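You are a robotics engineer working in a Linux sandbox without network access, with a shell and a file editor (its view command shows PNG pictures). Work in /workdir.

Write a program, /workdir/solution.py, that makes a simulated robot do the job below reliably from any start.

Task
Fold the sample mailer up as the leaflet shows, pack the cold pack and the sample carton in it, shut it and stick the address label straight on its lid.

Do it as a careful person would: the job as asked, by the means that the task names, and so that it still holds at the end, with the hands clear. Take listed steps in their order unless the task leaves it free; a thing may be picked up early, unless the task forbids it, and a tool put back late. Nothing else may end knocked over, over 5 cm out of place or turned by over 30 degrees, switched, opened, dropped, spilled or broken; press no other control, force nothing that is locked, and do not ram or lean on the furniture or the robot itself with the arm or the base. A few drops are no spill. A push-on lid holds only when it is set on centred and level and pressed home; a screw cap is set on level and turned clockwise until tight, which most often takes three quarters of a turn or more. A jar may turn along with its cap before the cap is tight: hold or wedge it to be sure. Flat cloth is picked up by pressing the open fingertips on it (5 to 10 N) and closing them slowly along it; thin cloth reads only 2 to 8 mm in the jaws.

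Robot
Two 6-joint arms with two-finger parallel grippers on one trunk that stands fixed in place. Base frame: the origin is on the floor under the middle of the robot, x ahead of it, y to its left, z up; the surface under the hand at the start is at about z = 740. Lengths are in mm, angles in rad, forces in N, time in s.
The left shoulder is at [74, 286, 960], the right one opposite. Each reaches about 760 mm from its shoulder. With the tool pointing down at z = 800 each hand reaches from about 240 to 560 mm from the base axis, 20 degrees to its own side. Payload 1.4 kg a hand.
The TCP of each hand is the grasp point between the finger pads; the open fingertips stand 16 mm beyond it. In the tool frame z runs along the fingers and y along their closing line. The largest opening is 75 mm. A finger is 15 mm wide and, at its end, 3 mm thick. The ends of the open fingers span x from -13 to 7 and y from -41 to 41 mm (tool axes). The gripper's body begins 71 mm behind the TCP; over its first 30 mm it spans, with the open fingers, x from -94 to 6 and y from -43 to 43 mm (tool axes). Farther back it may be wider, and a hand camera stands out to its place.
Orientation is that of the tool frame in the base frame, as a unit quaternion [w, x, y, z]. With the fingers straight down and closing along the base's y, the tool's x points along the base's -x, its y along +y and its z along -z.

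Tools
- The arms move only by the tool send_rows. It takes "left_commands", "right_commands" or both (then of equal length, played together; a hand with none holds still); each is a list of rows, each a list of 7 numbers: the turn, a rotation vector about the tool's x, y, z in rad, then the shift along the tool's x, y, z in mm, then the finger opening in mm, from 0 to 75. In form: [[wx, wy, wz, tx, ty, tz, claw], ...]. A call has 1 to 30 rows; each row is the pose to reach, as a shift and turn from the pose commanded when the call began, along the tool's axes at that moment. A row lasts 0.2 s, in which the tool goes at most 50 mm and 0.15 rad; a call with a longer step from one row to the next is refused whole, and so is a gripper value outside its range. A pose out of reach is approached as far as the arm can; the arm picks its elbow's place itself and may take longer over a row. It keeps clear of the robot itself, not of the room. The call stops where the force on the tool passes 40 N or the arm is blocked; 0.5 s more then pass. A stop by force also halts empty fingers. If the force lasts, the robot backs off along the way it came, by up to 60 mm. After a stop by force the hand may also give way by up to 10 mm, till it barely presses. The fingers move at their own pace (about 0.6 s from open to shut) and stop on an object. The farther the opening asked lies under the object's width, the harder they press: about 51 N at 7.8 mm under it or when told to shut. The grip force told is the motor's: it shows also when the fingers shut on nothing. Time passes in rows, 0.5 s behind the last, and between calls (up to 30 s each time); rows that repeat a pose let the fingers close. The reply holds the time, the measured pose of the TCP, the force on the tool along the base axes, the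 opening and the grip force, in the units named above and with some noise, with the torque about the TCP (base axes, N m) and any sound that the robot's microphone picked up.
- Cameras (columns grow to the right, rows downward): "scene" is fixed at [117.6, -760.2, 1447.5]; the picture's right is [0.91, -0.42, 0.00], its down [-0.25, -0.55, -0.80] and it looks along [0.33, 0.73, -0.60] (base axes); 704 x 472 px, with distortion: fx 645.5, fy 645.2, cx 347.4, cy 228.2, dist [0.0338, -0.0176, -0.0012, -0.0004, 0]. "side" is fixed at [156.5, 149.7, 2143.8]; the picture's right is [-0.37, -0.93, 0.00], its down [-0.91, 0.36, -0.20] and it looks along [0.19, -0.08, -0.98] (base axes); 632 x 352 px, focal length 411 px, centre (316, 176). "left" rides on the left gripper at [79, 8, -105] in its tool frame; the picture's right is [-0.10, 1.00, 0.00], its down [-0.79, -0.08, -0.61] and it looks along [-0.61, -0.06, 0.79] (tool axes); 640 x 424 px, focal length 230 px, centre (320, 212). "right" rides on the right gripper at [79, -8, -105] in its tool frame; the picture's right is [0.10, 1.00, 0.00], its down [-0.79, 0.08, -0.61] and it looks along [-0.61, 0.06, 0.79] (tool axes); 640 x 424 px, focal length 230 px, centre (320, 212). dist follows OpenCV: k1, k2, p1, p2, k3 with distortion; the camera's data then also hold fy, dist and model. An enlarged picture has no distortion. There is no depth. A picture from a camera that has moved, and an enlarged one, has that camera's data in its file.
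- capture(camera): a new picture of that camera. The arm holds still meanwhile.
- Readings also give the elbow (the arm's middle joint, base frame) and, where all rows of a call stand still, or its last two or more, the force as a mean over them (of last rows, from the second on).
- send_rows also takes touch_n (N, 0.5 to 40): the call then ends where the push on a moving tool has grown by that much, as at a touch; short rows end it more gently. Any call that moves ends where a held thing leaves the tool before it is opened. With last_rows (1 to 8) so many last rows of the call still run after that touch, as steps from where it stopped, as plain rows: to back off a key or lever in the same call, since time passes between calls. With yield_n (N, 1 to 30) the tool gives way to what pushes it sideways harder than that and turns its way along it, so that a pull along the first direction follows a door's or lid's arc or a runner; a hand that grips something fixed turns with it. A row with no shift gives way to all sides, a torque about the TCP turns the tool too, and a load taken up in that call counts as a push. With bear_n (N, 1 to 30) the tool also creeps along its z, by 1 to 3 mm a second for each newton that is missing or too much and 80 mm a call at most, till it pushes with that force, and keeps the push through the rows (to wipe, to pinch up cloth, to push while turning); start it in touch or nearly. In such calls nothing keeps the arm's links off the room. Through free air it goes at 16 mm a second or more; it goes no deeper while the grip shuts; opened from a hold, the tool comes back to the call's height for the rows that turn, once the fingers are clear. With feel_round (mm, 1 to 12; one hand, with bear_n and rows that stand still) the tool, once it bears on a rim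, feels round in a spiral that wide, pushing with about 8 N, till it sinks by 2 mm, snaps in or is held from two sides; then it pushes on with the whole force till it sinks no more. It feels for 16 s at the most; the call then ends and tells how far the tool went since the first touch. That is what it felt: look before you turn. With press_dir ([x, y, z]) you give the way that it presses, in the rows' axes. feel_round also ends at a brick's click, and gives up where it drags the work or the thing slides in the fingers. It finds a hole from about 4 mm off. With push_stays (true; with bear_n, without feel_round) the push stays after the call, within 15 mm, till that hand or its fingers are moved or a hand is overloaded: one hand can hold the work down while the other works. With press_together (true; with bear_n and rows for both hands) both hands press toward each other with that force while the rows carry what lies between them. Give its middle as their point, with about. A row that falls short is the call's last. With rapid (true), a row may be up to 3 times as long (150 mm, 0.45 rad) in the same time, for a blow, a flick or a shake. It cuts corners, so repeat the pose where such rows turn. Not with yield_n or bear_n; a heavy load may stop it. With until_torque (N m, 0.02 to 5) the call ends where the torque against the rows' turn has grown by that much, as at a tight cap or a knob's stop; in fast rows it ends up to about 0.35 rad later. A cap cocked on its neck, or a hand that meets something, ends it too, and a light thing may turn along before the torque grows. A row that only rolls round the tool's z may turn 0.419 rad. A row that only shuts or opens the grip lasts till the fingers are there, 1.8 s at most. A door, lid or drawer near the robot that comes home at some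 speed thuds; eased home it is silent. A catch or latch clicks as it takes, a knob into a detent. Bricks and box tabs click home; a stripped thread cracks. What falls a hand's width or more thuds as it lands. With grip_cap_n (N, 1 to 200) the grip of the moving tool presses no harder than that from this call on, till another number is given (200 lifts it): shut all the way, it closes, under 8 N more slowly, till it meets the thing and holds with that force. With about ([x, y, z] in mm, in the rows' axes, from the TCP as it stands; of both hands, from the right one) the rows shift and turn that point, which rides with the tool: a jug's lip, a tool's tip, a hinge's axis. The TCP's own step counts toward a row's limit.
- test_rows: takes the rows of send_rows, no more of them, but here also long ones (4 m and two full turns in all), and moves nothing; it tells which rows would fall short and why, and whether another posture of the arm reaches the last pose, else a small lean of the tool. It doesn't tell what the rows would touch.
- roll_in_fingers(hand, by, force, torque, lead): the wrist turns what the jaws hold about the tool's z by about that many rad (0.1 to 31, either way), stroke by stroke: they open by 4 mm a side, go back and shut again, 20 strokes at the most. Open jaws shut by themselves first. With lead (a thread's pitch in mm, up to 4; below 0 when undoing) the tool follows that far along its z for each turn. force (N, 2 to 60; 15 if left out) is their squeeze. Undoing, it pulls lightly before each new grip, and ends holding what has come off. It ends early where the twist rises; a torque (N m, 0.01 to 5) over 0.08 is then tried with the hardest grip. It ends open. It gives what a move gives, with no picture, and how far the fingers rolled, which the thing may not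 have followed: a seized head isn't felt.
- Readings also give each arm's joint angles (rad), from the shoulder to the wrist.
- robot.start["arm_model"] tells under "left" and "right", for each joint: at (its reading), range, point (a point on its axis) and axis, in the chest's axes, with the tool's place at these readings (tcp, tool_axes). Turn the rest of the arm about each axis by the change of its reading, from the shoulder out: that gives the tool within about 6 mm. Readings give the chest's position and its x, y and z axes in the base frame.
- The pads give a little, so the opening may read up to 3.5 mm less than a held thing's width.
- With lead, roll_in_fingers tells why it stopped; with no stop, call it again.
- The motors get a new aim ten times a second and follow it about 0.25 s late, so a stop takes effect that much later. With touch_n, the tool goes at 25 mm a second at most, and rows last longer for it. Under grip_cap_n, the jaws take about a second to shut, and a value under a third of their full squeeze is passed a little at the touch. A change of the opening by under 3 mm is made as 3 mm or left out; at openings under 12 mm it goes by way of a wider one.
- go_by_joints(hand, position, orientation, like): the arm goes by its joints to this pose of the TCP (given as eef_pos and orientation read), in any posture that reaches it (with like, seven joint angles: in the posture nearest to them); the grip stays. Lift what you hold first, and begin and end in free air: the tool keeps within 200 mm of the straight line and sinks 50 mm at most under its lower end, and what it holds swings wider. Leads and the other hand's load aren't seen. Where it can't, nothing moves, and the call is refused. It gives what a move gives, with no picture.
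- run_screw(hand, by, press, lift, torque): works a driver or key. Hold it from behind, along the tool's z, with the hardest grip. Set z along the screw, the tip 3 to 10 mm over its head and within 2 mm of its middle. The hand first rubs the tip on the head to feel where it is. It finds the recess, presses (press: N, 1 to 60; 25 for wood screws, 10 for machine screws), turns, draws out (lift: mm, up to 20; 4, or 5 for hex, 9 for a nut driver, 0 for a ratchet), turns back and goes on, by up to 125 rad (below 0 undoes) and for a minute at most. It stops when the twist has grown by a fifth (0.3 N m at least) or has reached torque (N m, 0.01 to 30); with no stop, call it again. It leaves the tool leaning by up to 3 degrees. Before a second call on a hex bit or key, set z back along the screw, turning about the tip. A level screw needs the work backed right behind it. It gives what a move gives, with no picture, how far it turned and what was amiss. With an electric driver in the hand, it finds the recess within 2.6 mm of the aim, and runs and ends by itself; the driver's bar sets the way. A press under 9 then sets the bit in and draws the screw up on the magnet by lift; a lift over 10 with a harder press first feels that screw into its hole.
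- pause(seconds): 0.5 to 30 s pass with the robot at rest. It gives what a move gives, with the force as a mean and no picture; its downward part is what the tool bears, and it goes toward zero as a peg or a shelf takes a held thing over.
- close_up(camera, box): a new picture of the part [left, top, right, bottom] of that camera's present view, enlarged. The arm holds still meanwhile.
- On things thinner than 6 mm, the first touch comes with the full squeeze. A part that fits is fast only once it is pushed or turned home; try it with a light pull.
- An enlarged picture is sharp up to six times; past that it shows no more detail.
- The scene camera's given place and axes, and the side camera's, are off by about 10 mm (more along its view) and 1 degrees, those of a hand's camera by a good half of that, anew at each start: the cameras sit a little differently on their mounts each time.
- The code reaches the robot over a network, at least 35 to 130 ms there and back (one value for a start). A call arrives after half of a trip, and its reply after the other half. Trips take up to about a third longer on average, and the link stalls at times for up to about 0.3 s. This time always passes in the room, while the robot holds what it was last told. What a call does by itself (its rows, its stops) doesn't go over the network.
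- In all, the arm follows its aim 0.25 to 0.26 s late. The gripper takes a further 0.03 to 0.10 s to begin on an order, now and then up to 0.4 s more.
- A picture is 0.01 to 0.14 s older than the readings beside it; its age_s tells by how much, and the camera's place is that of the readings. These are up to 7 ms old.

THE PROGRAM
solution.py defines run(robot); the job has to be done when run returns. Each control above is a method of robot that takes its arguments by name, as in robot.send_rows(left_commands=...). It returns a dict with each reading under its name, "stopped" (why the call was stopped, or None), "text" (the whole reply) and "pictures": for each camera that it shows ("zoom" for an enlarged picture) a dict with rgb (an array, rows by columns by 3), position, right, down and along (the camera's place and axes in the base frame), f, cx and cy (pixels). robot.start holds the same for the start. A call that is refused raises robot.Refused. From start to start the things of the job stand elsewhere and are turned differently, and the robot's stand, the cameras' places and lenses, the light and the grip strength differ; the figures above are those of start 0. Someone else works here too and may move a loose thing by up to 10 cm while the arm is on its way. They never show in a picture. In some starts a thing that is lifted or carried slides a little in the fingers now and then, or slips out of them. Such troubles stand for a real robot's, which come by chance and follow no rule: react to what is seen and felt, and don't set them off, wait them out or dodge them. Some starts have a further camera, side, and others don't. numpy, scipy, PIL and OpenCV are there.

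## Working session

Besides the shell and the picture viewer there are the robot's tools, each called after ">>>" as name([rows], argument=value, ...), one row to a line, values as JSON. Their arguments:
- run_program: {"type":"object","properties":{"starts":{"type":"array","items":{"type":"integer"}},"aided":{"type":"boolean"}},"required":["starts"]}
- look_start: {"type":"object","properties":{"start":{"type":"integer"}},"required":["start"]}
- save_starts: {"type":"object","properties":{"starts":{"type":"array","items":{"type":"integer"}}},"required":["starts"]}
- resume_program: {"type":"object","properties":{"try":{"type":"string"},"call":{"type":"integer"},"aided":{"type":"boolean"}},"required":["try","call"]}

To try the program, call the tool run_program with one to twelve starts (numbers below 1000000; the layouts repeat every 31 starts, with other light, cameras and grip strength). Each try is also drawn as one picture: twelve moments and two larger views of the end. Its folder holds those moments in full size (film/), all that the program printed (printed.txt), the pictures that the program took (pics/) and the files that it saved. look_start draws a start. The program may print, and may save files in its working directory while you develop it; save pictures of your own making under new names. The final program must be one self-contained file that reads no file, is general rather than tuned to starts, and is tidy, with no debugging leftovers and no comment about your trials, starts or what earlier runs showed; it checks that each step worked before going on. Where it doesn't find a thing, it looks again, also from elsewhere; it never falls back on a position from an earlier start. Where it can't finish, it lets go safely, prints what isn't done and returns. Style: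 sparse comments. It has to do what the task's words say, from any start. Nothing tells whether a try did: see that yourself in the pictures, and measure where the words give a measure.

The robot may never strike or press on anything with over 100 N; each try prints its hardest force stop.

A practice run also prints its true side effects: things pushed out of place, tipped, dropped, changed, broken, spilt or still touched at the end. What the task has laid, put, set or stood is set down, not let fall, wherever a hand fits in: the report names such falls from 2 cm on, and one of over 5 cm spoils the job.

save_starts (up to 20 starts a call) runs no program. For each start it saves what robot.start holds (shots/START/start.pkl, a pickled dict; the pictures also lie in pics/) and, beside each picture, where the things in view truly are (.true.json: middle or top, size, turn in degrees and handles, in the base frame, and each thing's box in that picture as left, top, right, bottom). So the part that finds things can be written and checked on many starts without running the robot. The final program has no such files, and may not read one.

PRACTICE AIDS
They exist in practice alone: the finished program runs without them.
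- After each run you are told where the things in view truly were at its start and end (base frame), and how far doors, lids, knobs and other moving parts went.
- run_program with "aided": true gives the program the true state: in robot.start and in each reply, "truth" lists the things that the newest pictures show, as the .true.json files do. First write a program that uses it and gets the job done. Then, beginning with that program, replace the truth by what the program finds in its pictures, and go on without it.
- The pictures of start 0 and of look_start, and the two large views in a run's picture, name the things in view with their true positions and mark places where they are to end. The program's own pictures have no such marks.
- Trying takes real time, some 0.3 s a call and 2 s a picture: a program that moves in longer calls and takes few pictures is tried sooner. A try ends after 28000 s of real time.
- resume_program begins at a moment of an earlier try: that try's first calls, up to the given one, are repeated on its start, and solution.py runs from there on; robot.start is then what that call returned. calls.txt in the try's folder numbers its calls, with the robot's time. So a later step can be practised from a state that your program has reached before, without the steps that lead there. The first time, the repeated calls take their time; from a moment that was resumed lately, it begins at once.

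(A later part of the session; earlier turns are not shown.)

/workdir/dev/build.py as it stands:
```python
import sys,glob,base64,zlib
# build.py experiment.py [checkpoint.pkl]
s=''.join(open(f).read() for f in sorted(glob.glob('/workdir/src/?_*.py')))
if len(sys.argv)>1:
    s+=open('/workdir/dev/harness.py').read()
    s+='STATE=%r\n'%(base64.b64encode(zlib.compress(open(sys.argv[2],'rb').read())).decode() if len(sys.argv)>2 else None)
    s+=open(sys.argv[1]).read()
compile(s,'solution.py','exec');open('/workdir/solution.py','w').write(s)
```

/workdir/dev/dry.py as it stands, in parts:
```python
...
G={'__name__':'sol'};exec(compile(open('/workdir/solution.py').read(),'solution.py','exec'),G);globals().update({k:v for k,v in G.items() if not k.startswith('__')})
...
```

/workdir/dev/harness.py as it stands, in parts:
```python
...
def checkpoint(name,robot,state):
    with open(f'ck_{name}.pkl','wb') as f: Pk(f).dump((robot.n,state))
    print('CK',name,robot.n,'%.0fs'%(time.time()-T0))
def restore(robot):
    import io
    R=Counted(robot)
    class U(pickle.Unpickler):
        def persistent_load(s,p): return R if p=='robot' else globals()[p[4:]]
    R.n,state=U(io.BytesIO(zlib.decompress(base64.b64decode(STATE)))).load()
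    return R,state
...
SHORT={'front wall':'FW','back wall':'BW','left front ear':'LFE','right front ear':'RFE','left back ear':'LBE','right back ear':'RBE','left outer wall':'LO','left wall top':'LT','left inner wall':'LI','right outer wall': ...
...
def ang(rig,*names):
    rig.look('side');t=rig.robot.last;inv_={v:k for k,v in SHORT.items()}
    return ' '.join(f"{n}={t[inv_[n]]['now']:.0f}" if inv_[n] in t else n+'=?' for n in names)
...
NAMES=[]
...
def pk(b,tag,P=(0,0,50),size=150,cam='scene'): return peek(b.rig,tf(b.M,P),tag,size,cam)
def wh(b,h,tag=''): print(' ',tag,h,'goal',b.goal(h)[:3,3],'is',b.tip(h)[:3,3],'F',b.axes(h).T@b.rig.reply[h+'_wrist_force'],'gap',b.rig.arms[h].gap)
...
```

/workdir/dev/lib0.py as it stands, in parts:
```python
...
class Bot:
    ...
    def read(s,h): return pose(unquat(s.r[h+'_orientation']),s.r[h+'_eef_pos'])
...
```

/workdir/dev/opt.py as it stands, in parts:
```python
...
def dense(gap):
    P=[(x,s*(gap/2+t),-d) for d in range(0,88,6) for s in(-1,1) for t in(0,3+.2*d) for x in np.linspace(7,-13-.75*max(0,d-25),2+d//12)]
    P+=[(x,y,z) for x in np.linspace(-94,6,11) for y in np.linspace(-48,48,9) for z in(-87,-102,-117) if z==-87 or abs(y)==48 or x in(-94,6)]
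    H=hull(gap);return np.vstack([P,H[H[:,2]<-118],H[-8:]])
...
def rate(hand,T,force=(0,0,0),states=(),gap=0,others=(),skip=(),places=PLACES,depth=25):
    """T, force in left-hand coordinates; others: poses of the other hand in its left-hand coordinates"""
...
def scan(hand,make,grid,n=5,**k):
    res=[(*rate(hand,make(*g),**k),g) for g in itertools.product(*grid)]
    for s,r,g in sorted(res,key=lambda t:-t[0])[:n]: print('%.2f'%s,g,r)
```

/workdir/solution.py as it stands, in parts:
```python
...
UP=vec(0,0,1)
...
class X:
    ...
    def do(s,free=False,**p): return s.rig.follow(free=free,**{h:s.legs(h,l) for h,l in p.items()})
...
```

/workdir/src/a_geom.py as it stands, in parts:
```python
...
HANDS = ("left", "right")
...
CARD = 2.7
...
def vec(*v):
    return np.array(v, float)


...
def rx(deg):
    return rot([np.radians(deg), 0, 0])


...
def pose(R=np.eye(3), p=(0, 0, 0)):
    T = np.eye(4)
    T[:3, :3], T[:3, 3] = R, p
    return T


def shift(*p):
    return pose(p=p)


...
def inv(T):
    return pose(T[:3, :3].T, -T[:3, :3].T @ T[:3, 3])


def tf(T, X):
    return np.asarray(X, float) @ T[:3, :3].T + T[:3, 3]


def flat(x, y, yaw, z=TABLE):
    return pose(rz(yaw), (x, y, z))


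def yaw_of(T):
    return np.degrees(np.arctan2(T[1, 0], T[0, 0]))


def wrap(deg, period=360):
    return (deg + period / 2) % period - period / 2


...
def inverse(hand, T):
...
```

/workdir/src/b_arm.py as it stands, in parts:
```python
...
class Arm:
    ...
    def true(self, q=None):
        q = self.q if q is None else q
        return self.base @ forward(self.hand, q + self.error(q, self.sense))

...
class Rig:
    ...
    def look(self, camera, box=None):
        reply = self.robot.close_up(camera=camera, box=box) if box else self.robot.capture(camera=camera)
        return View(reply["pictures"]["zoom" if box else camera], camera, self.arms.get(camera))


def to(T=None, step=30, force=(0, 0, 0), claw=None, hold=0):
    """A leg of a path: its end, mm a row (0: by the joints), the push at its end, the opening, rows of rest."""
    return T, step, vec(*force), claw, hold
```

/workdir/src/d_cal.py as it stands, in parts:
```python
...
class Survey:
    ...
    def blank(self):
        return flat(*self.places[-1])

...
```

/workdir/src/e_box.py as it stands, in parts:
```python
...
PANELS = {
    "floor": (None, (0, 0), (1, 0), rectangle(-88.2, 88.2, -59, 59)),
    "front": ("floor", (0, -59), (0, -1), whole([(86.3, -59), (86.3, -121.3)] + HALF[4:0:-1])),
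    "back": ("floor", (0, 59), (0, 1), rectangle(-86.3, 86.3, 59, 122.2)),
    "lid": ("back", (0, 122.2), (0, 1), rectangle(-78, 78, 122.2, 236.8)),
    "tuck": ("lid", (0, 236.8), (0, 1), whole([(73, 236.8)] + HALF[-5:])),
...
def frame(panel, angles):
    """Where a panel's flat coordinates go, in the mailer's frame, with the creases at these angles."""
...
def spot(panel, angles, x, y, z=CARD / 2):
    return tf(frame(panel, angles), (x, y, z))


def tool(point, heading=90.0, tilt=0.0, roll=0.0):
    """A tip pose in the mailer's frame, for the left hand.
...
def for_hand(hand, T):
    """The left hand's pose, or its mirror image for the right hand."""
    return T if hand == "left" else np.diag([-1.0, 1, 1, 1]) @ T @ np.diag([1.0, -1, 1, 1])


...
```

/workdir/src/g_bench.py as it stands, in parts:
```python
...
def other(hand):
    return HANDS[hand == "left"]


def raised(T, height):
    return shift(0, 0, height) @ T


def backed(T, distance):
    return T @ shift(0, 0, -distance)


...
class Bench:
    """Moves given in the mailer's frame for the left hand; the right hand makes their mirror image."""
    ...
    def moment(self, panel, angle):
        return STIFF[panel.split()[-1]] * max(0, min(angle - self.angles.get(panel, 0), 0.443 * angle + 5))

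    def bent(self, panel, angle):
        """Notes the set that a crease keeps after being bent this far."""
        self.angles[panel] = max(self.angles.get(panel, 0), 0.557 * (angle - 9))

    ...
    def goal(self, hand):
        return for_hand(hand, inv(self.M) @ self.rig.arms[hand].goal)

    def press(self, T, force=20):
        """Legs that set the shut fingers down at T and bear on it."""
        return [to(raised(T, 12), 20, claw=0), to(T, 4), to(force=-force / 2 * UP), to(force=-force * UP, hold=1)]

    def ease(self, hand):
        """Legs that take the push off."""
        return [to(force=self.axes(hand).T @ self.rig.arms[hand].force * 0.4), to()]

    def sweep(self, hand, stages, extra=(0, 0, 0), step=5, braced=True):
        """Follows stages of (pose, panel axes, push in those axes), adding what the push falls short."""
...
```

View /workdir/runs/029_start16/film.png

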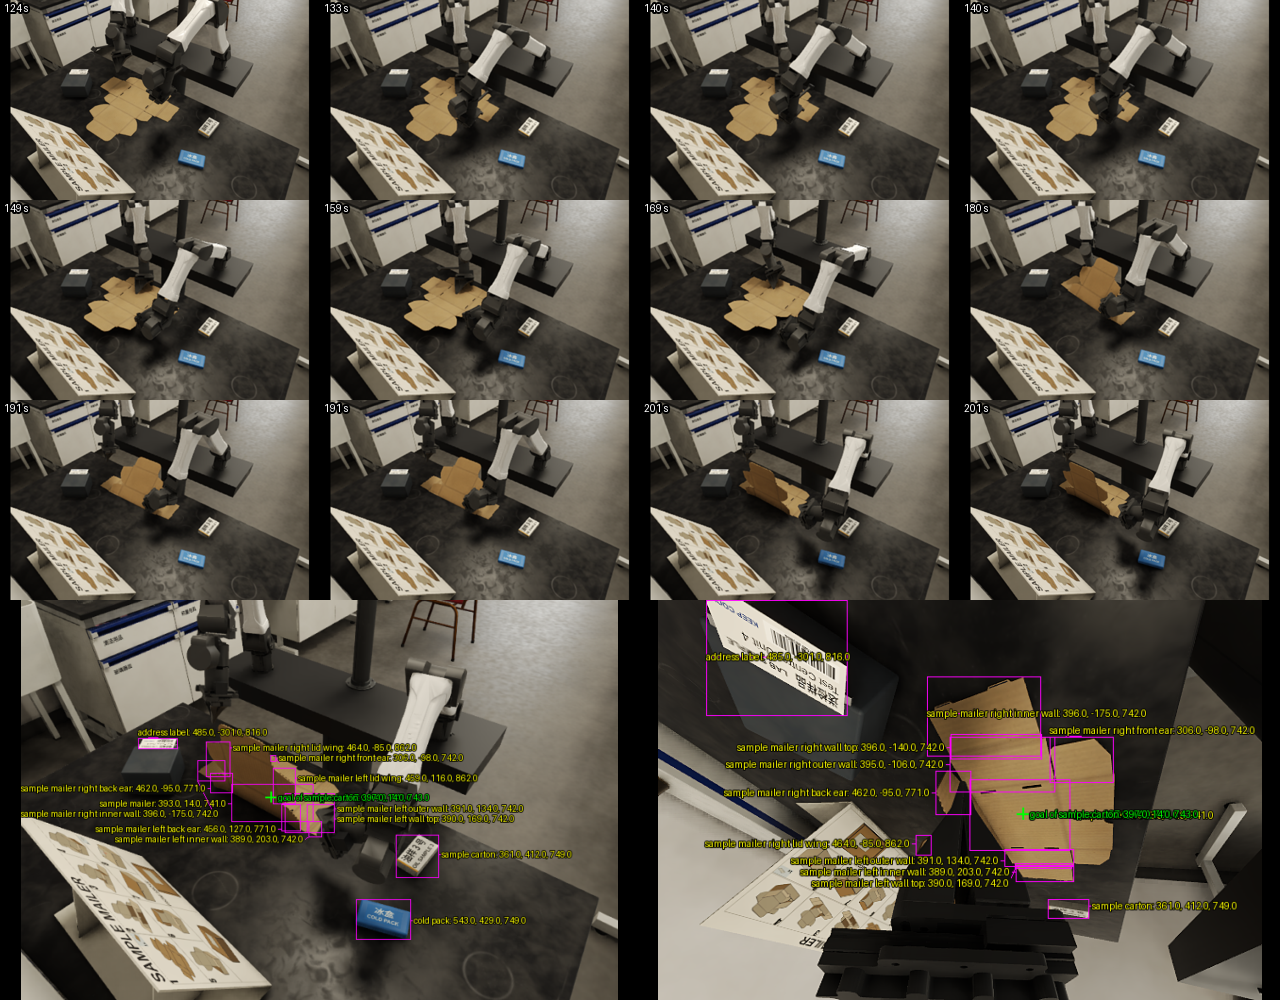

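```bash
cd /workdir; ls pics start0/pics; python3 -c "
import json
t=json.load(open('shots/16/pics/000_scene.true.json'))
for x in t: print(x)
" | cut -c1-420
```

```text
pics:

start0/pics:
000_left.json
000_left.png
000_right.json
000_right.png
000_scene.json
000_scene.png
000_side.json
000_side.png
time_s
things
```

```bash
cd /workdir; python3 -c "
import json
t=json.load(open('shots/16/pics/000_scene.true.json'))
for x in t['things']: print(x)
" | cut -c1-520; tail -30 runs/029_start16/printed.txt; cat runs/028_start16/printed.txt
```

```text
{'name': 'sample mailer', 'centre': [441.0, 112.0, 741.0], 'size': [176.0, 118.0, 3.0], 'yaw': -89.0, 'tilt': 0, 'foot_top_z': [740.0, 743.0], 'box': [266, 227, 368, 298]}
{'name': 'cold pack', 'centre': [543.0, 429.0, 749.0], 'size': [100.0, 54.0, 18.0], 'yaw': 109.0, 'tilt': 0, 'foot_top_z': [740.0, 758.0], 'box': [395, 353, 459, 400]}
{'name': 'sample mailer inside', 'top': [445.0, 112.0, 743.0], 'size': [132.0, 91.0], 'yaw': -89.0}
{'name': 'sample carton', 'centre': [361.0, 412.0, 749.0], 'size': [96.0, 52.0, 19.0], 'yaw': 177.0, 'tilt': 0, 'foot_top_z': [740.0, 759.0], 'box': [442, 277, 492, 327]}
{'name': 'address label', 'centre': [485.0, -301.0, 816.0], 'size': [90.0, 44.0, 0.0], 'yaw': -54.0, 'tilt': 0, 'foot_top_z': [815.0, 816.0], 'box': [138, 163, 184, 175]}
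{'name': 'sample mailer right front ear', 'centre': [355.0, -1.0, 741.0], 'handles': [[359.0, -22.0, 741.0]], 'moves': 'turns', 'axis': [-1.0, -0.02, 0.0], 'pivot': [352.0, 25.0, 741.0], 'now': -0.0, 'shut_open': [90.0, 0.0], 'box': [285, 207, 319, 227]}
{'name': 'sample mailer left front ear', 'centre': [349.0, 221.0, 741.0], 'handles': [[353.0, 242.0, 741.0]], 'moves': 'turns', 'axis': [1.0, 0.02, 0.0], 'pivot': [348.0, 195.0, 741.0], 'now': -0.0, 'shut_open': [90.0, 0.0], 'box': [368, 243, 401, 269]}
{'name': 'sample mailer left inner wall', 'centre': [437.0, 301.0, 741.0], 'handles': [[436.0, 324.0, 741.0]], 'moves': 'turns', 'axis': [1.0, 0.02, 0.0], 'pivot': [437.0, 270.0, 741.0], 'now': 0.0, 'shut_open': [90.0, 0.0], 'box': [366, 276, 423, 328]}
{'name': 'sample mailer left wall top', 'centre': [437.0, 267.0, 741.0], 'moves': 'turns', 'axis': [1.0, 0.02, 0.0], 'pivot': [437.0, 263.0, 741.0], 'now': 0.0, 'shut_open': [90.0, 0.0], 'box': [363, 274, 397, 313]}
{'name': 'sample mailer left outer wall', 'centre': [438.0, 232.0, 741.0], 'moves': 'turns', 'axis': [1.0, 0.02, 0.0], 'pivot': [439.0, 200.0, 741.0], 'now': -0.0, 'shut_open': [90.0, 0.0], 'box': [335, 260, 395, 313]}
{'name': 'sample mailer front wall', 'centre': [351.0, 110.0, 741.0], 'moves': 'turns', 'axis': [-0.02, 1.0, 0.0], 'pivot': [382.0, 110.0, 741.0], 'now': 0.0, 'shut_open': [90.0, 0.0], 'box': [303, 212, 384, 260]}
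{'name': 'sample mailer right wall top', 'centre': [445.0, -43.0, 741.0], 'moves': 'turns', 'axis': [-1.0, -0.02, 0.0], 'pivot': [445.0, -39.0, 741.0], 'now': 0.0, 'shut_open': [90.0, 0.0], 'box': [242, 215, 279, 246]}
{'name': 'sample mailer right outer wall', 'centre': [444.0, -8.0, 741.0], 'moves': 'turns', 'axis': [-1.0, -0.02, 0.0], 'pivot': [443.0, 24.0, 741.0], 'now': -0.0, 'shut_open': [90.0, 0.0], 'box': [242, 215, 301, 259]}
{'name': 'sample mailer right inner wall', 'centre': [446.0, -77.0, 741.0], 'handles': [[446.0, -100.0, 741.0]], 'moves': 'turns', 'axis': [-1.0, -0.02, 0.0], 'pivot': [445.0, -46.0, 741.0], 'now': 0.0, 'shut_open': [90.0, 0.0], 'box': [222, 206, 276, 245]}
{'name': 'sample mailer left back ear', 'centre': [528.0, 225.0, 741.0], 'handles': [[523.0, 246.0, 741.0]], 'moves': 'turns', 'axis': [1.0, 0.02, 0.0], 'pivot': [530.0, 199.0, 741.0], 'now': 0.0, 'shut_open': [90.0, 0.0], 'box': [314, 298, 355, 326]}
{'name': 'sample mailer right back ear', 'centre': [533.0, 3.0, 741.0], 'handles': [[530.0, -18.0, 741.0]], 'moves': 'turns', 'axis': [-1.0, -0.02, 0.0], 'pivot': [534.0, 29.0, 741.0], 'now': 0.0, 'shut_open': [90.0, 0.0], 'box': [232, 250, 266, 278]}
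  BW=22 LBE=19 LID=-0 LW=2 RW=? left goal [-60. 128.   8.] is [-69.8 139.8  16. ] F [-4.8  3.8 -1.6] gap 0.0
  at [-55. 128.  20.] lag [ 13. -10.   3.] F [0.  0.  2.7] BW=28 LBE=24 LID=-0 LW=1 RW=?
  at [-55. 114.  44.] lag [12. -3. 11.] F [ 2.  -1.4  4.1] BW=46 LBE=32 LID=-0 LW=0 RW=?
  at [-55.  84.  61.] lag [ 6. 12. -7.] F [ 2.  -3.   6.7] BW=104 LBE=16 LID=-1 LW=-2 RW=?
  at [-55.  54.  61.] lag [ -1.  13. -16.] F [ 2.  -2.5  7.3] BW=135 LBE=-1 LID=-1 LW=-1 RW=-2
  at [-55.  35.  56.] lag [-1.  3. -8.] F [ 1.4 -1.   6.7] BW=136 LBE=-2 LID=-1 LW=-1 RW=-4
  at [-55.  26.  51.] lag [0. 4. 1.] F [ 0.9 -1.3  6.5] BW=137 LBE=-4 LID=-2 LW=-1 RW=-6
132 ([399.0, 19.0, 741.0], -93.0, 0) FW=0 BW=137 RFE=1 LBE=-4 RBE=-4 LO=0 LT=1 RO=0 LID=-2 LW=-1 RW=-6
   right goal [-52.  -32.    2.7] is [-54.4 -33.6  -1.8] F [-2.9 -5.1 22.7] gap 0.0
CK 132 88 91s
gone ([386.0, 17.0, 741.0], -88.0, 0) FW=0 BW=137 LFE=0 LBE=-4 LO=0 LT=1 LI=0 RI=0 LID=-0 LW=-1 RW=-1
  at [-55.  17.  41.] lag [ 0. -8. -6.] F [ 0.7 -1.1  7.6] BW=140 LBE=-6 LID=-0 LW=-1 RW=-1
  at [-55.  10.  30.] lag [-1. -7.  5.] F [ 1.  -1.2  7.8] BW=143 LBE=-13 LID=-0 LW=-1 RW=-1
  at [-55.   4.  17.] lag [-1. -4. 17.] F [ 1.6 -1.3  9.5] BW=147 LBE=-22 LID=-0 LW=-1 RW=-1
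  at [-55.   4.  17.] lag [-1. -5. 14.] F [ 2.  -2.3 12.2] BW=149 LBE=-27 LID=-0 LW=-1 RW=-1
168 ([381.0, 17.0, 741.0], -87.0, 0) FW=0 BW=149 LFE=0 LBE=-28 LO=0 LT=1 LI=0 RI=0 LID=-0 LW=-1 RW=-1
free ([393.0, 14.0, 741.0], -89.0, 0) RFE=1 LBE=-8 RBE=-12 LO=0 LT=1 LI=0 RO=0 RT=0 RI=0 LW=0 RW=-1
BW=? LBE=-8 LID=? LW=0 RW=-1
CK bw 102 119s
  [49] ["right hand out of reach, approached as far as the arm can: row 12 (row 12: the arm would meet the robot's body; short by 20.0 mm and 0.07 rad)"]
  walk BW=0 LBE=28 LID=? LW=0 left goal [-132.2   84.    34. ] is [-133.1   81.8   24.3] F [-3.   0.9 -0.9] gap 0.0
  rest BW=0 LBE=8 LID=? LW=0
CK ear 54 20s
  in BW=0 LBE=22 LID=? LW=0 left goal [-91.1  92.   18.7] is [-96.5  92.   16.1] F [-2.5  3.4 -0.8] gap 33.9
  shut BW=1 LBE=31 LID=? LW=0 left goal [-97.1  92.    8.4] is [-98.3  94.    9.5] F [-0.4  0.7  2.2] gap 2.0
  at [-97.  89.  16.] lag [ 1. -2. -1.] F [0.  0.  2.8] BW=15 LBE=30 LID=? LW=0
  at [-97.  85.  23.] lag [ 1. -2. -1.] F [ 0.3 -0.2  4.2] BW=29 LBE=30 LID=? LW=0
  at [-97.  79.  29.] lag [ 1. -1. -0.] F [ 0.5 -0.4  5.5] BW=42 LBE=30 LID=? LW=0
  at [-97.  79.  29.] lag [ 1. -1. -0.] F [ 0.7 -0.5  5.4] BW=42 LBE=30 LID=? LW=0
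lever ([392.0, 23.0, 741.0], -89.0, 0) FW=0 BW=42 RFE=0 LBE=30 RBE=0 LO=0 LT=0 LI=0 RO=0 RT=0 LW=0
  rest BW=16 LBE=15 LID=? LW=0
CK lever 69 51s
  at [-85. 122.  25.] lag [11. -0.  3.] F [0.  0.  1.1] BW=18 LBE=16 LID=-0 LW=0
  at [-60. 128.  15.] lag [-14.   2. -13.] F [2.  0.2 2.4] BW=16 LBE=15 LID=-1 LW=-1
  at [-55. 114.  44.] lag [-10.   2. -20.] F [-0.1 -0.3  5.2] BW=16 LBE=15 LID=-1 LW=-1
  at [-55.  84.  61.] lag [ -2.  16. -25.] F [-1.3 -1.9  5.4] BW=16 LBE=15 LID=? LW=-1
  at [-55.  54.  61.] lag [  3.  18. -37.] F [-1.3 -2.8  6.5] BW=16 LBE=15 LID=? LW=?
  at [-55.  35.  56.] lag [  9.  15. -40.] F [-0.9 -3.5  6.5] BW=16 LBE=15 LID=? LW=?
122 ([394.0, 18.0, 741.0], -94.0, 0) FW=0 BW=16 LFE=0 RFE=0 LBE=15 RBE=0 LO=0 LT=0 LI=0 RO=0 RT=0
   right goal [-15.  -10.    2.7] is [-22.1 -11.7  -4.1] F [-1.  -3.3 18.2] gap 0.0
CK 122 83 75s
```

```bash
cd /workdir; sed -i 's/^STIFF = .*/STIFF = {"front": 5.5, "back": 5.5, "lid": 4.7, "tuck": 4.4, "ear": 1.7, "outer": 3.5, "top": 3.5, "inner": 3.5, "wing": 3.2}/' src/g_bench.py
cat > tmp/s1.py <<'E'
exec(open('/workdir/dev/opt.py').read())
def hinged(k): return shift(0,-59,0)@pose(rx(k))@shift(0,59,0)
ear='left back ear'
for head in (-25,-10,5):
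  for ea in (30,40):
    G0=frame(ear,{ear:ea})@tool((-99,92,CARD/2),head,90,90)
    print('head',head,'ear',ea)
    for k in (0,30,45,60,75,90,100):
        T=hinged(k)@G0
        print('  ',k,T[:3,3].round(),rate('left',T,(0,0,0)),inverse('left',flat(385,20,-90)@T))
E
python3 tmp/s1.py
```

```text
head -25 ear 30
   0 [-97.  92.   8.] (-9, {}) None
   30 [-97.  68.  83.] (np.float64(0.9836933030844399), {'joint': 0.25, 'beam': 205.0, 'hands': 999.0, 'table': 98.0, 'panel': 999.0}) [ 0.1  0.9  1.3  1.   0.7 -0.4]
   45 [-97.  42. 113.] (np.float64(2.5319592263608457), {'joint': 0.63, 'beam': 169.0, 'hands': 999.0, 'table': 121.0, 'panel': 999.0}) [ 0.1  0.6  1.7  0.6  0.7 -0.4]
   60 [-97.   9. 135.] (np.float64(2.5187099293193875), {'joint': 0.63, 'beam': 130.0, 'hands': 999.0, 'table': 126.0, 'panel': 999.0}) [ 0.2  0.3  2.1  0.3  0.7 -0.4]
   75 [-97. -28. 148.] (np.float64(2.205266124006119), {'joint': 0.55, 'beam': 88.0, 'hands': 999.0, 'table': 123.0, 'panel': 999.0}) [ 0.2 -0.   2.5 -0.1  0.8 -0.4]
   90 [-97. -67. 151.] (np.float64(0.8760213611288954), {'joint': 0.22, 'beam': 48.0, 'hands': 999.0, 'table': 111.0, 'panel': 999.0}) [ 0.3 -0.3  2.8 -0.4  0.9 -0.4]
   100 [-97. -93. 147.] (np.float64(0.030480550190297606), {'joint': 0.01, 'beam': 28.0, 'hands': 999.0, 'table': 93.0, 'panel': 999.0}) [ 0.4 -0.5  3.1 -0.6  1.  -0.4]
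head -25 ear 40
   0 [-96.  92.  10.] (-9, {}) None
   30 [-96.  67.  84.] (np.float64(1.7757316050296241), {'joint': 0.44, 'beam': 198.0, 'hands': 999.0, 'table': 114.0, 'panel': 999.0}) [ 0.2  0.8  1.4  0.9  0.8 -0.2]
   45 [-96.  40. 114.] (np.float64(3.0939204881110953), {'joint': 0.77, 'beam': 158.0, 'hands': 999.0, 'table': 138.0, 'panel': 999.0}) [ 0.2  0.5  1.8  0.5  0.8 -0.2]
   60 [-96.   8. 136.] (np.float64(3.134747681933652), {'joint': 0.78, 'beam': 116.0, 'hands': 999.0, 'table': 138.0, 'panel': 999.0}) [ 0.2  0.2  2.2  0.2  0.9 -0.2]
   75 [-96. -30. 149.] (np.float64(1.8947049170829509), {'joint': 0.47, 'beam': 69.0, 'hands': 999.0, 'table': 129.0, 'panel': 999.0}) [ 0.3 -0.1  2.6 -0.1  1.  -0.2]
   90 [-96. -69. 151.] (np.float64(0.5019075618069042), {'joint': 0.13, 'beam': 25.0, 'hands': 999.0, 'table': 111.0, 'panel': 999.0}) [ 0.4 -0.4  2.9 -0.5  1.2 -0.2]
   100 [-96. -95. 147.] (-9, {}) [ 0.6 -0.5  3.1 -0.7  1.3 -0.2]
head -10 ear 30
   0 [-97.  92.   8.] (-9, {}) [ 0.1  1.4  0.8  1.1  0.5 -0.2]
   30 [-97.  68.  83.] (np.float64(2.023766035848363), {'joint': 0.51, 'beam': 176.0, 'hands': 999.0, 'table': 84.0, 'panel': 999.0}) [ 0.1  0.7  1.8  0.4  0.6 -0.1]
   45 [-97.  42. 113.] (np.float64(1.945969591424943), {'joint': 0.49, 'beam': 142.0, 'hands': 999.0, 'table': 91.0, 'panel': 999.0}) [ 0.1  0.4  2.1  0.   0.6 -0.1]
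   60 [-97.   9. 135.] (np.float64(1.8432006225728057), {'joint': 0.46, 'beam': 109.0, 'hands': 999.0, 'table': 93.0, 'panel': 999.0}) [ 0.1  0.2  2.4 -0.3  0.6 -0.1]
   75 [-97. -28. 148.] (np.float64(1.1671357884065277), {'joint': 0.29, 'beam': 79.0, 'hands': 999.0, 'table': 87.0, 'panel': 999.0}) [ 0.1  0.   2.7 -0.7  0.7 -0.2]
   90 [-97. -67. 151.] (np.float64(0.021592728922470883), {'joint': 0.01, 'beam': 55.0, 'hands': 999.0, 'table': 76.0, 'panel': 999.0}) [ 0.2  0.   3.  -1.2  0.7 -0.2]
   100 [-97. -93. 147.] (-9, {}) [ 0.2  0.5  3.2 -2.   0.8 -0.2]
head -10 ear 40
   0 [-96.  92.  10.] (-9, {}) [ 0.1  1.3  0.9  1.1  0.7 -0. ]
   30 [-96.  67.  84.] (np.float64(2.706041066862696), {'joint': 0.68, 'beam': 167.0, 'hands': 999.0, 'table': 103.0, 'panel': 999.0}) [ 0.1  0.6  1.8  0.3  0.8 -0. ]
   45 [-96.  40. 114.] (np.float64(2.6813743443606692), {'joint': 0.67, 'beam': 129.0, 'hands': 999.0, 'table': 107.0, 'panel': 999.0}) [ 0.2  0.3  2.2 -0.   0.8 -0. ]
   60 [-96.   8. 136.] (np.float64(2.1117028457811458), {'joint': 0.53, 'beam': 91.0, 'hands': 999.0, 'table': 103.0, 'panel': 999.0}) [ 0.2  0.1  2.5 -0.4  0.9 -0. ]
   75 [-96. -30. 149.] (np.float64(0.8463990011793268), {'joint': 0.21, 'beam': 58.0, 'hands': 999.0, 'table': 93.0, 'panel': 999.0}) [ 0.2 -0.1  2.8 -0.8  0.9 -0. ]
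   90 [-96. -69. 151.] (-9, {}) [ 0.3 -0.   3.1 -1.3  1.1 -0.1]
   100 [-96. -95. 147.] (-9, {}) [ 0.5  0.9  3.3 -2.6  1.2 -0.2]
head 5 ear 30
   0 [-97.  92.   8.] (np.float64(0.8466987683639212), {'joint': 0.49, 'beam': 200.0, 'hands': 999.0, 'table': 10.0, 'panel': 999.0}) [0.1 1.  1.5 0.3 0.5 0.2]
   30 [-97.  68.  83.] (np.float64(1.7406763529370974), {'joint': 0.44, 'beam': 150.0, 'hands': 999.0, 'table': 59.0, 'panel': 999.0}) [ 0.1  0.6  2.1 -0.4  0.6  0.2]
   45 [-97.  42. 113.] (np.float64(1.6111450537540155), {'joint': 0.4, 'beam': 124.0, 'hands': 999.0, 'table': 62.0, 'panel': 999.0}) [ 0.1  0.5  2.4 -0.8  0.6  0.2]
   60 [-97.   9. 135.] (np.float64(1.2805986529930458), {'joint': 0.32, 'beam': 100.0, 'hands': 999.0, 'table': 61.0, 'panel': 999.0}) [ 0.1  0.4  2.7 -1.2  0.6  0.2]
   75 [-97. -28. 148.] (-9, {}) [ 0.1  0.5  2.9 -1.7  0.6  0.2]
   90 [-97. -67. 151.] (-9, {}) [ 0.1  0.9  3.  -2.5  0.7  0.1]
   100 [-97. -93. 147.] (-9, {}) [ 0.2  1.4  3.  -3.1  0.7  0.1]
head 5 ear 40
   0 [-96.  92.  10.] (np.float64(2.210891245677042), {'joint': 0.66, 'beam': 200.0, 'hands': 999.0, 'table': 29.0, 'panel': 999.0}) [0.1 1.  1.5 0.4 0.7 0.2]
   30 [-96.  67.  84.] (np.float64(2.5506915479493433), {'joint': 0.64, 'beam': 140.0, 'hands': 999.0, 'table': 75.0, 'panel': 999.0}) [ 0.1  0.5  2.2 -0.3  0.8  0.2]
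   45 [-96.  40. 114.] (np.float64(2.2347333079583525), {'joint': 0.56, 'beam': 111.0, 'hands': 999.0, 'table': 75.0, 'panel': 999.0}) [ 0.1  0.3  2.5 -0.7  0.8  0.2]
   60 [-96.   8. 136.] (np.float64(1.11456290615393), {'joint': 0.28, 'beam': 85.0, 'hands': 999.0, 'table': 70.0, 'panel': 999.0}) [ 0.2  0.2  2.8 -1.1  0.9  0.2]
   75 [-96. -30. 149.] (-9, {}) [ 0.2  0.4  3.  -1.7  0.9  0.1]
   90 [-96. -69. 151.] (-9, {}) [ 0.3  1.1  3.1 -2.7  1.   0.1]
   100 [-96. -95. 147.] (-9, {}) [ 0.4  1.6  3.  -3.3  1.1 -0. ]
```

```bash
cd /workdir; cat > tmp/s2.py <<'E'
exec(open('/workdir/dev/opt.py').read())
def hinged(k): return shift(0,-59,0)@pose(rx(k))@shift(0,59,0)
ear='left back ear'
G0=frame(ear,{ear:32})@tool((-99,92,CARD/2),-8,90,90)
print('walk hold')
scan('right',lambda x,y,h,t,r:tool((x,y,CARD),h,t,r),[(-50,-25),(50,80),(0,20,40),(25,35,45),(-90,-60,-30,0,30,60,90)],n=5,force=(3,0,-18),others=[tool((-140,84,0),0,8,90),G0])
print('FW hold')
res=[]
for g in itertools.product((-40,-20,0),(-90,-78),(0,15,30,45),(30,40,50),(-90,-60,-30,0,30,60,90)):
    T=tool((g[0],g[1],CARD),*g[2:])
    s,r=rate('right',T,(0,0,-10),others=[G0,hinged(40)@G0,hinged(78)@G0])
    if s<0.5: continue
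    H=dense(0);P=tf(inv(hinged(80))@for_hand('right',T),H[H[:,2]<-20]);r['plane']=P[:,2].min().round()
    res.append((min(s,r['plane']/20),g,r))
for x in sorted(res,key=lambda t:-t[0])[:6]: print(x)
print('FW pinch')
res=[]
fin={'left outer':90,'left top':90,'left inner':90}
for g in itertools.product((-55,-45,-30),(0,15,25,35,45),(90,-90)):
    T=tool((g[0],-59,28),0,g[1],g[2])
    out=[rate('right',T,(0,0,-10),states=[{'back':88,'front':90}],skip=('front',),gap=0),rate('right',hinged(28)@T,gap=45,states=[{'back':88,'front':38}],skip=('front',)),
         rate('left',T,(0,0,-10),states=[{'back':90,'front':90,**fin}],skip=('front',),gap=0)]
    print(g,[(round(float(s),2),r) for s,r in out])
E
python3 tmp/s2.py
```

```text
walk hold
2.67 (-50, 50, 20, 35, 90) {'joint': 1.07, 'beam': 106.0, 'hands': 160.0, 'table': 46.0, 'panel': 999.0}
2.64 (-50, 50, 0, 35, 90) {'joint': 0.81, 'beam': 145.0, 'hands': 159.0, 'table': 46.0, 'panel': 999.0}
2.62 (-50, 50, 40, 35, 90) {'joint': 0.73, 'beam': 84.0, 'hands': 157.0, 'table': 46.0, 'panel': 999.0}
2.60 (-50, 80, 20, 35, 90) {'joint': 0.97, 'beam': 135.0, 'hands': 156.0, 'table': 46.0, 'panel': 999.0}
2.56 (-50, 50, 40, 35, 60) {'joint': 1.0, 'beam': 77.0, 'hands': 154.0, 'table': 47.0, 'panel': 999.0}
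FW hold
(np.float64(0.9933471230438932), (0, -90, 30, 30, -30), {'joint': 0.74, 'beam': 25.0, 'hands': 73.0, 'table': 51.0, 'panel': 999.0, 'plane': np.float64(21.0)})
(np.float64(0.9765263347278688), (-20, -90, 30, 30, -30), {'joint': 0.66, 'beam': 24.0, 'hands': 92.0, 'table': 51.0, 'panel': 999.0, 'plane': np.float64(21.0)})
(np.float64(0.9589012886144588), (-40, -90, 30, 30, -30), {'joint': 0.6, 'beam': 24.0, 'hands': 112.0, 'table': 51.0, 'panel': 999.0, 'plane': np.float64(21.0)})
(np.float64(0.7593920462300321), (0, -78, 45, 40, -30), {'joint': 0.62, 'beam': 19.0, 'hands': 91.0, 'table': 27.0, 'panel': 999.0, 'plane': np.float64(27.0)})
(np.float64(0.75), (-40, -78, 30, 40, -30), {'joint': 0.46, 'beam': 22.0, 'hands': 131.0, 'table': 27.0, 'panel': 999.0, 'plane': np.float64(15.0)})
(np.float64(0.75), (-20, -78, 30, 40, -30), {'joint': 0.52, 'beam': 23.0, 'hands': 111.0, 'table': 27.0, 'panel': 999.0, 'plane': np.float64(15.0)})
FW pinch
(-55, 0, 90) [(1.11, {'joint': 0.6, 'beam': 58.0, 'hands': 999.0, 'table': 94.0, 'panel': 20.0, 'which': 'right front ear'}), (0.0, {'joint': 0.81, 'beam': 0.0, 'hands': 999.0, 'table': 76.0, 'panel': 16.0, 'which': 'right front ear'}), (0.89, {'joint': 0.76, 'beam': 58.0, 'hands': 999.0, 'table': 94.0, 'panel': 16.0, 'which': 'left inner'})]
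(-55, 0, -90) [(-9.0, {}), (-9.0, {}), (-9.0, {})]
(-55, 15, 90) [(0.5, {'joint': 0.93, 'beam': 53.0, 'hands': 999.0, 'table': 88.0, 'panel': 9.0, 'which': 'right front ear'}), (0.0, {'joint': 0.6, 'beam': 0.0, 'hands': 999.0, 'table': 69.0, 'panel': 12.0, 'which': 'right front ear'}), (0.26, {'joint': 0.94, 'beam': 54.0, 'hands': 999.0, 'table': 88.0, 'panel': 5.0, 'which': 'left inner'})]
(-55, 15, -90) [(-9.0, {}), (-9.0, {}), (-9.0, {})]
(-55, 25, 90) [(0.13, {'joint': 0.99, 'beam': 50.0, 'hands': 999.0, 'table': 81.0, 'panel': 2.0, 'which': 'right front ear'}), (0.0, {'joint': 0.49, 'beam': 0.0, 'hands': 999.0, 'table': 60.0, 'panel': 10.0, 'which': 'right front ear'}), (0.09, {'joint': 0.87, 'beam': 52.0, 'hands': 999.0, 'table': 81.0, 'panel': 2.0, 'which': 'left inner'})]
(-55, 25, -90) [(-9.0, {}), (-9.0, {}), (-9.0, {})]
(-55, 35, 90) [(0.03, {'joint': 0.89, 'beam': 48.0, 'hands': 999.0, 'table': 72.0, 'panel': 0.0, 'which': 'right front ear'}), (0.04, {'joint': 0.42, 'beam': 1.0, 'hands': 999.0, 'table': 49.0, 'panel': 7.0, 'which': 'right front ear'}), (0.01, {'joint': 0.83, 'beam': 50.0, 'hands': 999.0, 'table': 72.0, 'panel': 0.0, 'which': 'left outer'})]
(-55, 35, -90) [(-9.0, {}), (-9.0, {}), (-9.0, {})]
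(-55, 45, 90) [(0.0, {'joint': 0.81, 'beam': 46.0, 'hands': 999.0, 'table': 56.0, 'panel': 0.0, 'which': 'right front ear'}), (0.19, {'joint': 0.39, 'beam': 7.0, 'hands': 999.0, 'table': 36.0, 'panel': 3.0, 'which': 'right front ear'}), (0.0, {'joint': 0.76, 'beam': 50.0, 'hands': 999.0, 'table': 56.0, 'panel': 0.0, 'which': 'left front ear'})]
(-55, 45, -90) [(-9.0, {}), (-9.0, {}), (-9.0, {})]
(-45, 0, 90) [(1.55, {'joint': 0.57, 'beam': 58.0, 'hands': 999.0, 'table': 94.0, 'panel': 28.0, 'which': 'lid'}), (0.0, {'joint': 0.85, 'beam': 0.0, 'hands': 999.0, 'table': 76.0, 'panel': 18.0, 'which': 'right front ear'}), (1.33, {'joint': 0.74, 'beam': 58.0, 'hands': 999.0, 'table': 94.0, 'panel': 24.0, 'which': 'lid'})]
(-45, 0, -90) [(-9.0, {}), (-9.0, {}), (-9.0, {})]
(-45, 15, 90) [(1.0, {'joint': 0.91, 'beam': 53.0, 'hands': 999.0, 'table': 88.0, 'panel': 18.0, 'which': 'right front ear'}), (0.0, {'joint': 0.63, 'beam': 0.0, 'hands': 999.0, 'table': 69.0, 'panel': 13.0, 'which': 'right front ear'}), (0.76, {'joint': 0.95, 'beam': 54.0, 'hands': 999.0, 'table': 88.0, 'panel': 14.0, 'which': 'left inner'})]
(-45, 15, -90) [(-9.0, {}), (-9.0, {}), (-9.0, {})]
(-45, 25, 90) [(0.52, {'joint': 1.01, 'beam': 50.0, 'hands': 999.0, 'table': 81.0, 'panel': 9.0, 'which': 'right front ear'}), (0.0, {'joint': 0.52, 'beam': 0.0, 'hands': 999.0, 'table': 60.0, 'panel': 10.0, 'which': 'right front ear'}), (0.28, {'joint': 0.88, 'beam': 51.0, 'hands': 999.0, 'table': 81.0, 'panel': 5.0, 'which': 'left inner'})]
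(-45, 25, -90) [(-9.0, {}), (-9.0, {}), (-9.0, {})]
(-45, 35, 90) [(0.12, {'joint': 0.91, 'beam': 47.0, 'hands': 999.0, 'table': 72.0, 'panel': 2.0, 'which': 'right front ear'}), (0.04, {'joint': 0.45, 'beam': 1.0, 'hands': 999.0, 'table': 49.0, 'panel': 7.0, 'which': 'right front ear'}), (0.01, {'joint': 0.83, 'beam': 50.0, 'hands': 999.0, 'table': 72.0, 'panel': 0.0, 'which': 'left top'})]
(-45, 35, -90) [(-9.0, {}), (-9.0, {}), (-9.0, {})]
(-45, 45, 90) [(0.02, {'joint': 0.81, 'beam': 46.0, 'hands': 999.0, 'table': 56.0, 'panel': 0.0, 'which': 'right front ear'}), (0.19, {'joint': 0.41, 'beam': 7.0, 'hands': 999.0, 'table': 36.0, 'panel': 3.0, 'which': 'right front ear'}), (0.02, {'joint': 0.76, 'beam': 49.0, 'hands': 999.0, 'table': 56.0, 'panel': 0.0, 'which': 'left outer'})]
(-45, 45, -90) [(-9.0, {}), (-9.0, {}), (-9.0, {})]
(-30, 0, 90) [(1.55, {'joint': 0.52, 'beam': 58.0, 'hands': 999.0, 'table': 94.0, 'panel': 28.0, 'which': 'lid'}), (0.0, {'joint': 0.91, 'beam': 0.0, 'hands': 999.0, 'table': 76.0, 'panel': 29.0, 'which': 'right front ear'}), (1.33, {'joint': 0.71, 'beam': 58.0, 'hands': 999.0, 'table': 94.0, 'panel': 24.0, 'which': 'lid'})]
(-30, 0, -90) [(-9.0, {}), (-9.0, {}), (-9.0, {})]
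(-30, 15, 90) [(1.52, {'joint': 0.89, 'beam': 53.0, 'hands': 999.0, 'table': 88.0, 'panel': 27.0, 'which': 'right wing'}), (0.0, {'joint': 0.68, 'beam': 0.0, 'hands': 999.0, 'table': 69.0, 'panel': 20.0, 'which': 'right front ear'}), (1.33, {'joint': 0.98, 'beam': 54.0, 'hands': 999.0, 'table': 88.0, 'panel': 24.0, 'which': 'lid'})]
(-30, 15, -90) [(-9.0, {}), (-9.0, {}), (-9.0, {})]
(-30, 25, 90) [(1.19, {'joint': 1.04, 'beam': 50.0, 'hands': 999.0, 'table': 81.0, 'panel': 21.0, 'which': 'right front ear'}), (0.0, {'joint': 0.56, 'beam': 0.0, 'hands': 999.0, 'table': 60.0, 'panel': 15.0, 'which': 'right front ear'}), (0.95, {'joint': 0.9, 'beam': 51.0, 'hands': 999.0, 'table': 81.0, 'panel': 17.0, 'which': 'left inner'})]
(-30, 25, -90) [(-9.0, {}), (-9.0, {}), (-9.0, {})]
(-30, 35, 90) [(0.6, {'joint': 0.93, 'beam': 47.0, 'hands': 999.0, 'table': 72.0, 'panel': 11.0, 'which': 'right front ear'}), (0.04, {'joint': 0.48, 'beam': 1.0, 'hands': 999.0, 'table': 49.0, 'panel': 10.0, 'which': 'right front ear'}), (0.35, {'joint': 0.84, 'beam': 49.0, 'hands': 999.0, 'table': 72.0, 'panel': 6.0, 'which': 'left inner'})]
(-30, 35, -90) [(-9.0, {}), (-9.0, {}), (-9.0, {})]
(-30, 45, 90) [(0.12, {'joint': 0.83, 'beam': 45.0, 'hands': 999.0, 'table': 56.0, 'panel': 2.0, 'which': 'right front ear'}), (0.27, {'joint': 0.44, 'beam': 7.0, 'hands': 999.0, 'table': 36.0, 'panel': 6.0, 'which': 'right front ear'}), (0.0, {'joint': 0.77, 'beam': 49.0, 'hands': 999.0, 'table': 56.0, 'panel': 0.0, 'which': 'left outer'})]
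(-30, 45, -90) [(-9.0, {}), (-9.0, {}), (-9.0, {})]
```

```bash
cd /workdir; cat > tmp/s2.py <<'E'
exec(open('/workdir/dev/opt.py').read())
def hinged(k): return shift(0,-59,0)@pose(rx(k))@shift(0,59,0)
fin={'left outer':90,'left top':90,'left inner':90}
def f(s,r): return '%.2f j%.2f b%.0f p%.0f %s'%(s,r['joint'],r['beam'],r['panel'],r.get('which','')) if r else '-'
for g in itertools.product((-50,-35,-20),(0,15,25,35,45),(0,)):
    T=tool((g[0],-59,30),0,g[1],g[2])
    out=[rate('right',T,(0,0,-10),states=[{'back':88,'front':90}],skip=('front','right front ear'),gap=0),
         rate('right',hinged(22)@T,gap=45,states=[{'back':88,'front':38}],skip=('front','right front ear')),
         rate('right',hinged(32)@T,gap=45,states=[{'back':88,'front':38}],skip=('front','right front ear')),
         rate('left',T,(0,0,-10),states=[{'back':90,'front':90,**fin}],skip=('front','left front ear'),gap=0)]
    print(g,' | '.join(f(*o) for o in out))
E
python3 tmp/s2.py
```

```text
(-50, 0, 0) 2.24 j0.56 b98 p69 left front ear | 2.11 j0.98 b53 p76 left front ear | 1.35 j0.87 b34 p72 left front ear | 1.36 j0.75 b97 p25 left inner
(-50, 15, 0) 3.67 j0.92 b92 p74 right wing | 1.91 j0.71 b48 p108 left front ear | 0.93 j0.59 b23 p105 left front ear | 0.81 j0.85 b91 p14 left inner
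(-50, 25, 0) 3.51 j0.93 b88 p74 right wing | 1.92 j0.56 b48 p111 back | 0.75 j0.44 b19 p122 back | 0.41 j0.75 b88 p7 left inner
(-50, 35, 0) 3.19 j0.80 b84 p73 right wing | 1.76 j0.44 b48 p110 back | 0.69 j0.32 b17 p120 back | 0.04 j0.67 b84 p1 left top
(-50, 45, 0) 2.76 j0.69 b81 p73 right wing | 1.39 j0.35 b48 p108 back | 0.70 j0.23 b18 p118 back | 0.02 j0.62 b82 p0 left top
(-35, 0, 0) 2.05 j0.51 b98 p61 left front ear | 2.11 j0.94 b53 p69 left front ear | 1.35 j0.94 b34 p65 left front ear | 2.19 j0.72 b97 p40 left inner
(-35, 15, 0) 3.56 j0.89 b92 p74 lid | 1.91 j0.77 b48 p99 left front ear | 0.93 j0.65 b23 p96 left front ear | 1.62 j0.89 b92 p29 left inner
(-35, 25, 0) 3.51 j0.97 b88 p74 lid | 1.92 j0.61 b48 p111 back | 0.75 j0.49 b19 p116 left front ear | 1.15 j0.78 b88 p21 left inner
(-35, 35, 0) 3.33 j0.83 b84 p73 right wing | 1.92 j0.48 b48 p110 back | 0.69 j0.37 b17 p120 back | 0.63 j0.69 b84 p11 left inner
(-35, 45, 0) 2.86 j0.71 b81 p73 right wing | 1.54 j0.38 b48 p108 back | 0.70 j0.28 b18 p118 back | 0.16 j0.62 b81 p3 left top
(-20, 0, 0) 1.82 j0.45 b98 p56 left front ear | 2.11 j0.90 b53 p65 left front ear | 1.35 j1.01 b34 p60 left front ear | 2.77 j0.69 b97 p55 left inner
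(-20, 15, 0) 3.44 j0.86 b92 p74 lid | 1.91 j0.83 b48 p93 left front ear | 0.93 j0.71 b23 p89 left front ear | 2.42 j0.92 b92 p43 left inner
(-20, 25, 0) 3.52 j1.01 b88 p74 lid | 1.92 j0.66 b48 p103 left front ear | 0.75 j0.55 b19 p102 left front ear | 1.90 j0.81 b88 p34 left inner
(-20, 35, 0) 3.36 j0.87 b84 p73 lid | 1.92 j0.53 b48 p109 left front ear | 0.69 j0.41 b17 p109 left front ear | 1.32 j0.71 b84 p24 left inner
(-20, 45, 0) 2.98 j0.74 b81 p73 right wing | 1.70 j0.42 b48 p108 back | 0.70 j0.32 b18 p115 left front ear | 0.68 j0.63 b81 p12 left inner
```

```bash
cd /workdir; cat >> dev/harness.py <<'E'
LONG={'front wall':'front','back wall':'back','lid':'lid','tuck flap':'tuck'}
for _h in HANDS: LONG.update({_h+' front ear':_h+' front ear',_h+' back ear':_h+' back ear',_h+' outer wall':_h+' outer',_h+' wall top':_h+' top',_h+' inner wall':_h+' inner',_h+' lid wing':_h+' wing'})
def truth_now(rig,cams=('side','scene')):
    t={}
    for c in cams: rig.look(c);t.update(rig.robot.last)
    return t
def true_state(t):
    A={LONG[k]:v['now'] for k,v in t.items() if k in LONG};m=t['sample mailer'];M=flat(*m['centre'][:2],m['yaw'])
    P=[vec(0,0,0)];Q=[vec(*m['centre'])]
    for k,v in t.items():
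        p=LONG.get(k,'')
        if p.endswith('outer'): P.append(vec(PANELS[p][1][0],0,0));Q.append(v['pivot'])
        if p in('front','back'): P.append(vec(0,PANELS[p][1][1],0));Q.append(v['pivot'])
        if p.endswith('inner') and p.replace('inner','outer') in A and p.replace('inner','top') in A: P.append(spot(p,A,PANELS[p][1][0],0));Q.append(v['pivot'])
    P,Q=np.array(P,float),np.array(Q,float)
    x=least_squares(lambda x:np.r_[(tf(flat(*x),P)-Q)[:,:2].ravel(),wrap(x[2]-m['yaw'])],[*m['centre'][:2],m['yaw']]).x
    return flat(*x),A
def anchor(b):
    if globals().get('DRY'): b.off=np.eye(4);return
    b.off=b.M@inv(true_state(truth_now(b.rig))[0]);print('offset',b.off[:2,3],yaw_of(b.off))
def relocate(b,tag=''):
    if globals().get('DRY'): return
    M,A=true_state(truth_now(b.rig));old=b.M;b.M=b.off@M;b.angles.update(A);D=inv(old)@b.M
    print('reloc',tag,D[:2,3],'%.1f'%yaw_of(D),' '.join(f'{SHORT[k]}={A[v]:.0f}' for k,v in LONG.items() if v in A and abs(A[v])>1.5))
E
cat > dev/e21.py <<'E'
def hinged(y,k): return shift(0,y,0)@pose(rx(k))@shift(0,-y,0)
def hold(b,hand,H,force):
    g=b.goal(hand)
    if g[2,3]<30: b.do(**{hand:b.ease(hand)+[to(raised(g,25),12)]})
    b.do(free=True,**{hand:[to(raised(H,45),0,claw=0)]});b.do(**{hand:b.press(H,force)})
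def lift_ear(b,hand,wall,end=36):
    ear='left %s ear'%wall;y=84*(1 if wall=='back' else -1)
    P=lambda k,out=0,up=0:raised(tool(spot(ear,{ear:k},-140.4-out,y,0),0,8,90),up)
    F=lambda k:6*frame(ear,{ear:k})[:3,0];D=-2.5*UP
    b.do(free=True,**{hand:[to(P(0,16,90),0,claw=0),to(P(0,16,15),20),to(P(0,16,-1),5),to(force=D)]})
    b.do(brace=other(hand),**{hand:[to(P(0,2,-1),4,D+(2.5,0,0)),to(force=D+(4.5,0,0)),to(force=F(0)+D/2,hold=1),to(force=F(0))]+[to(P(k,2),3,F(k)) for k in np.linspace(9,end,4)]})
    wh(b,hand,'walk '+ang(b.rig,*NAMES))
    b.do(brace=other(hand),**{hand:[to(P(end,8),8),to(P(end,22),10),to(P(end/2,28),20)]});print('  rest',ang(b.rig,*NAMES))
def run(robot):
    robot,(rig,sv)=restore(robot)
    b=Bench(rig,sv.blank());anchor(b);NAMES[:]=['FW','BW','LBE']
    hold(b,'right',tool((-40,80,CARD),15,38,0),18)
    lift_ear(b,'left','back');relocate(b)
    ear='left back ear';G=frame(ear,{ear:32})@tool((-99,92,CARD/2),-5,90,90)
    n=G[:3,1]*np.sign(G[2,1]);wide=shift(*(12*n))@G
    b.do(free=True,left=[to(shift(-62,0,25)@wide,0,claw=34),to(shift(-58,0,0)@wide,10),to(wide,8)])
    b.do(left=[to(G,4,claw=0,hold=3)]);wh(b,'left','shut '+ang(rig,*NAMES))
    hold(b,'right',tool((-20,-88,CARD),30,32,-30),12);wh(b,'right')
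    checkpoint('pinch',robot,(rig,b))
    W=lambda k:(hinged(-59,k)@G,rx(k),(0,0,(b.moment('front',k)+40*np.cos(np.radians(k)))/151))
    b.sweep('left',[[W(10),W(20),W(30)],[W(40),W(50),W(60)],[W(70),W(78)]],step=12);pk(b,'lift',(0,0,80),220);wh(b,'right')
    b.bent('front',78)
    b.do(left=[to(hinged(-59,k)@G,15) for k in(68,58,48,38)])
    b.do(right=b.ease('right')+[to(hinged(-59,-15)@backed(b.goal('right'),20),8),to(raised(backed(b.goal('right'),60),30),20)]);pk(b,'off',(0,0,80),220)
    b.do(left=[to(hinged(-59,k)@G,12) for k in(28,18,8,0)]);wh(b,'left');relocate(b,'down')
    checkpoint('fw',robot,(rig,b))
E
python3 dev/build.py dev/e21.py runs/019_start16/ck_placed.pkl && python3 dev/dry.py
```

```text
dry run done; rows 166
```

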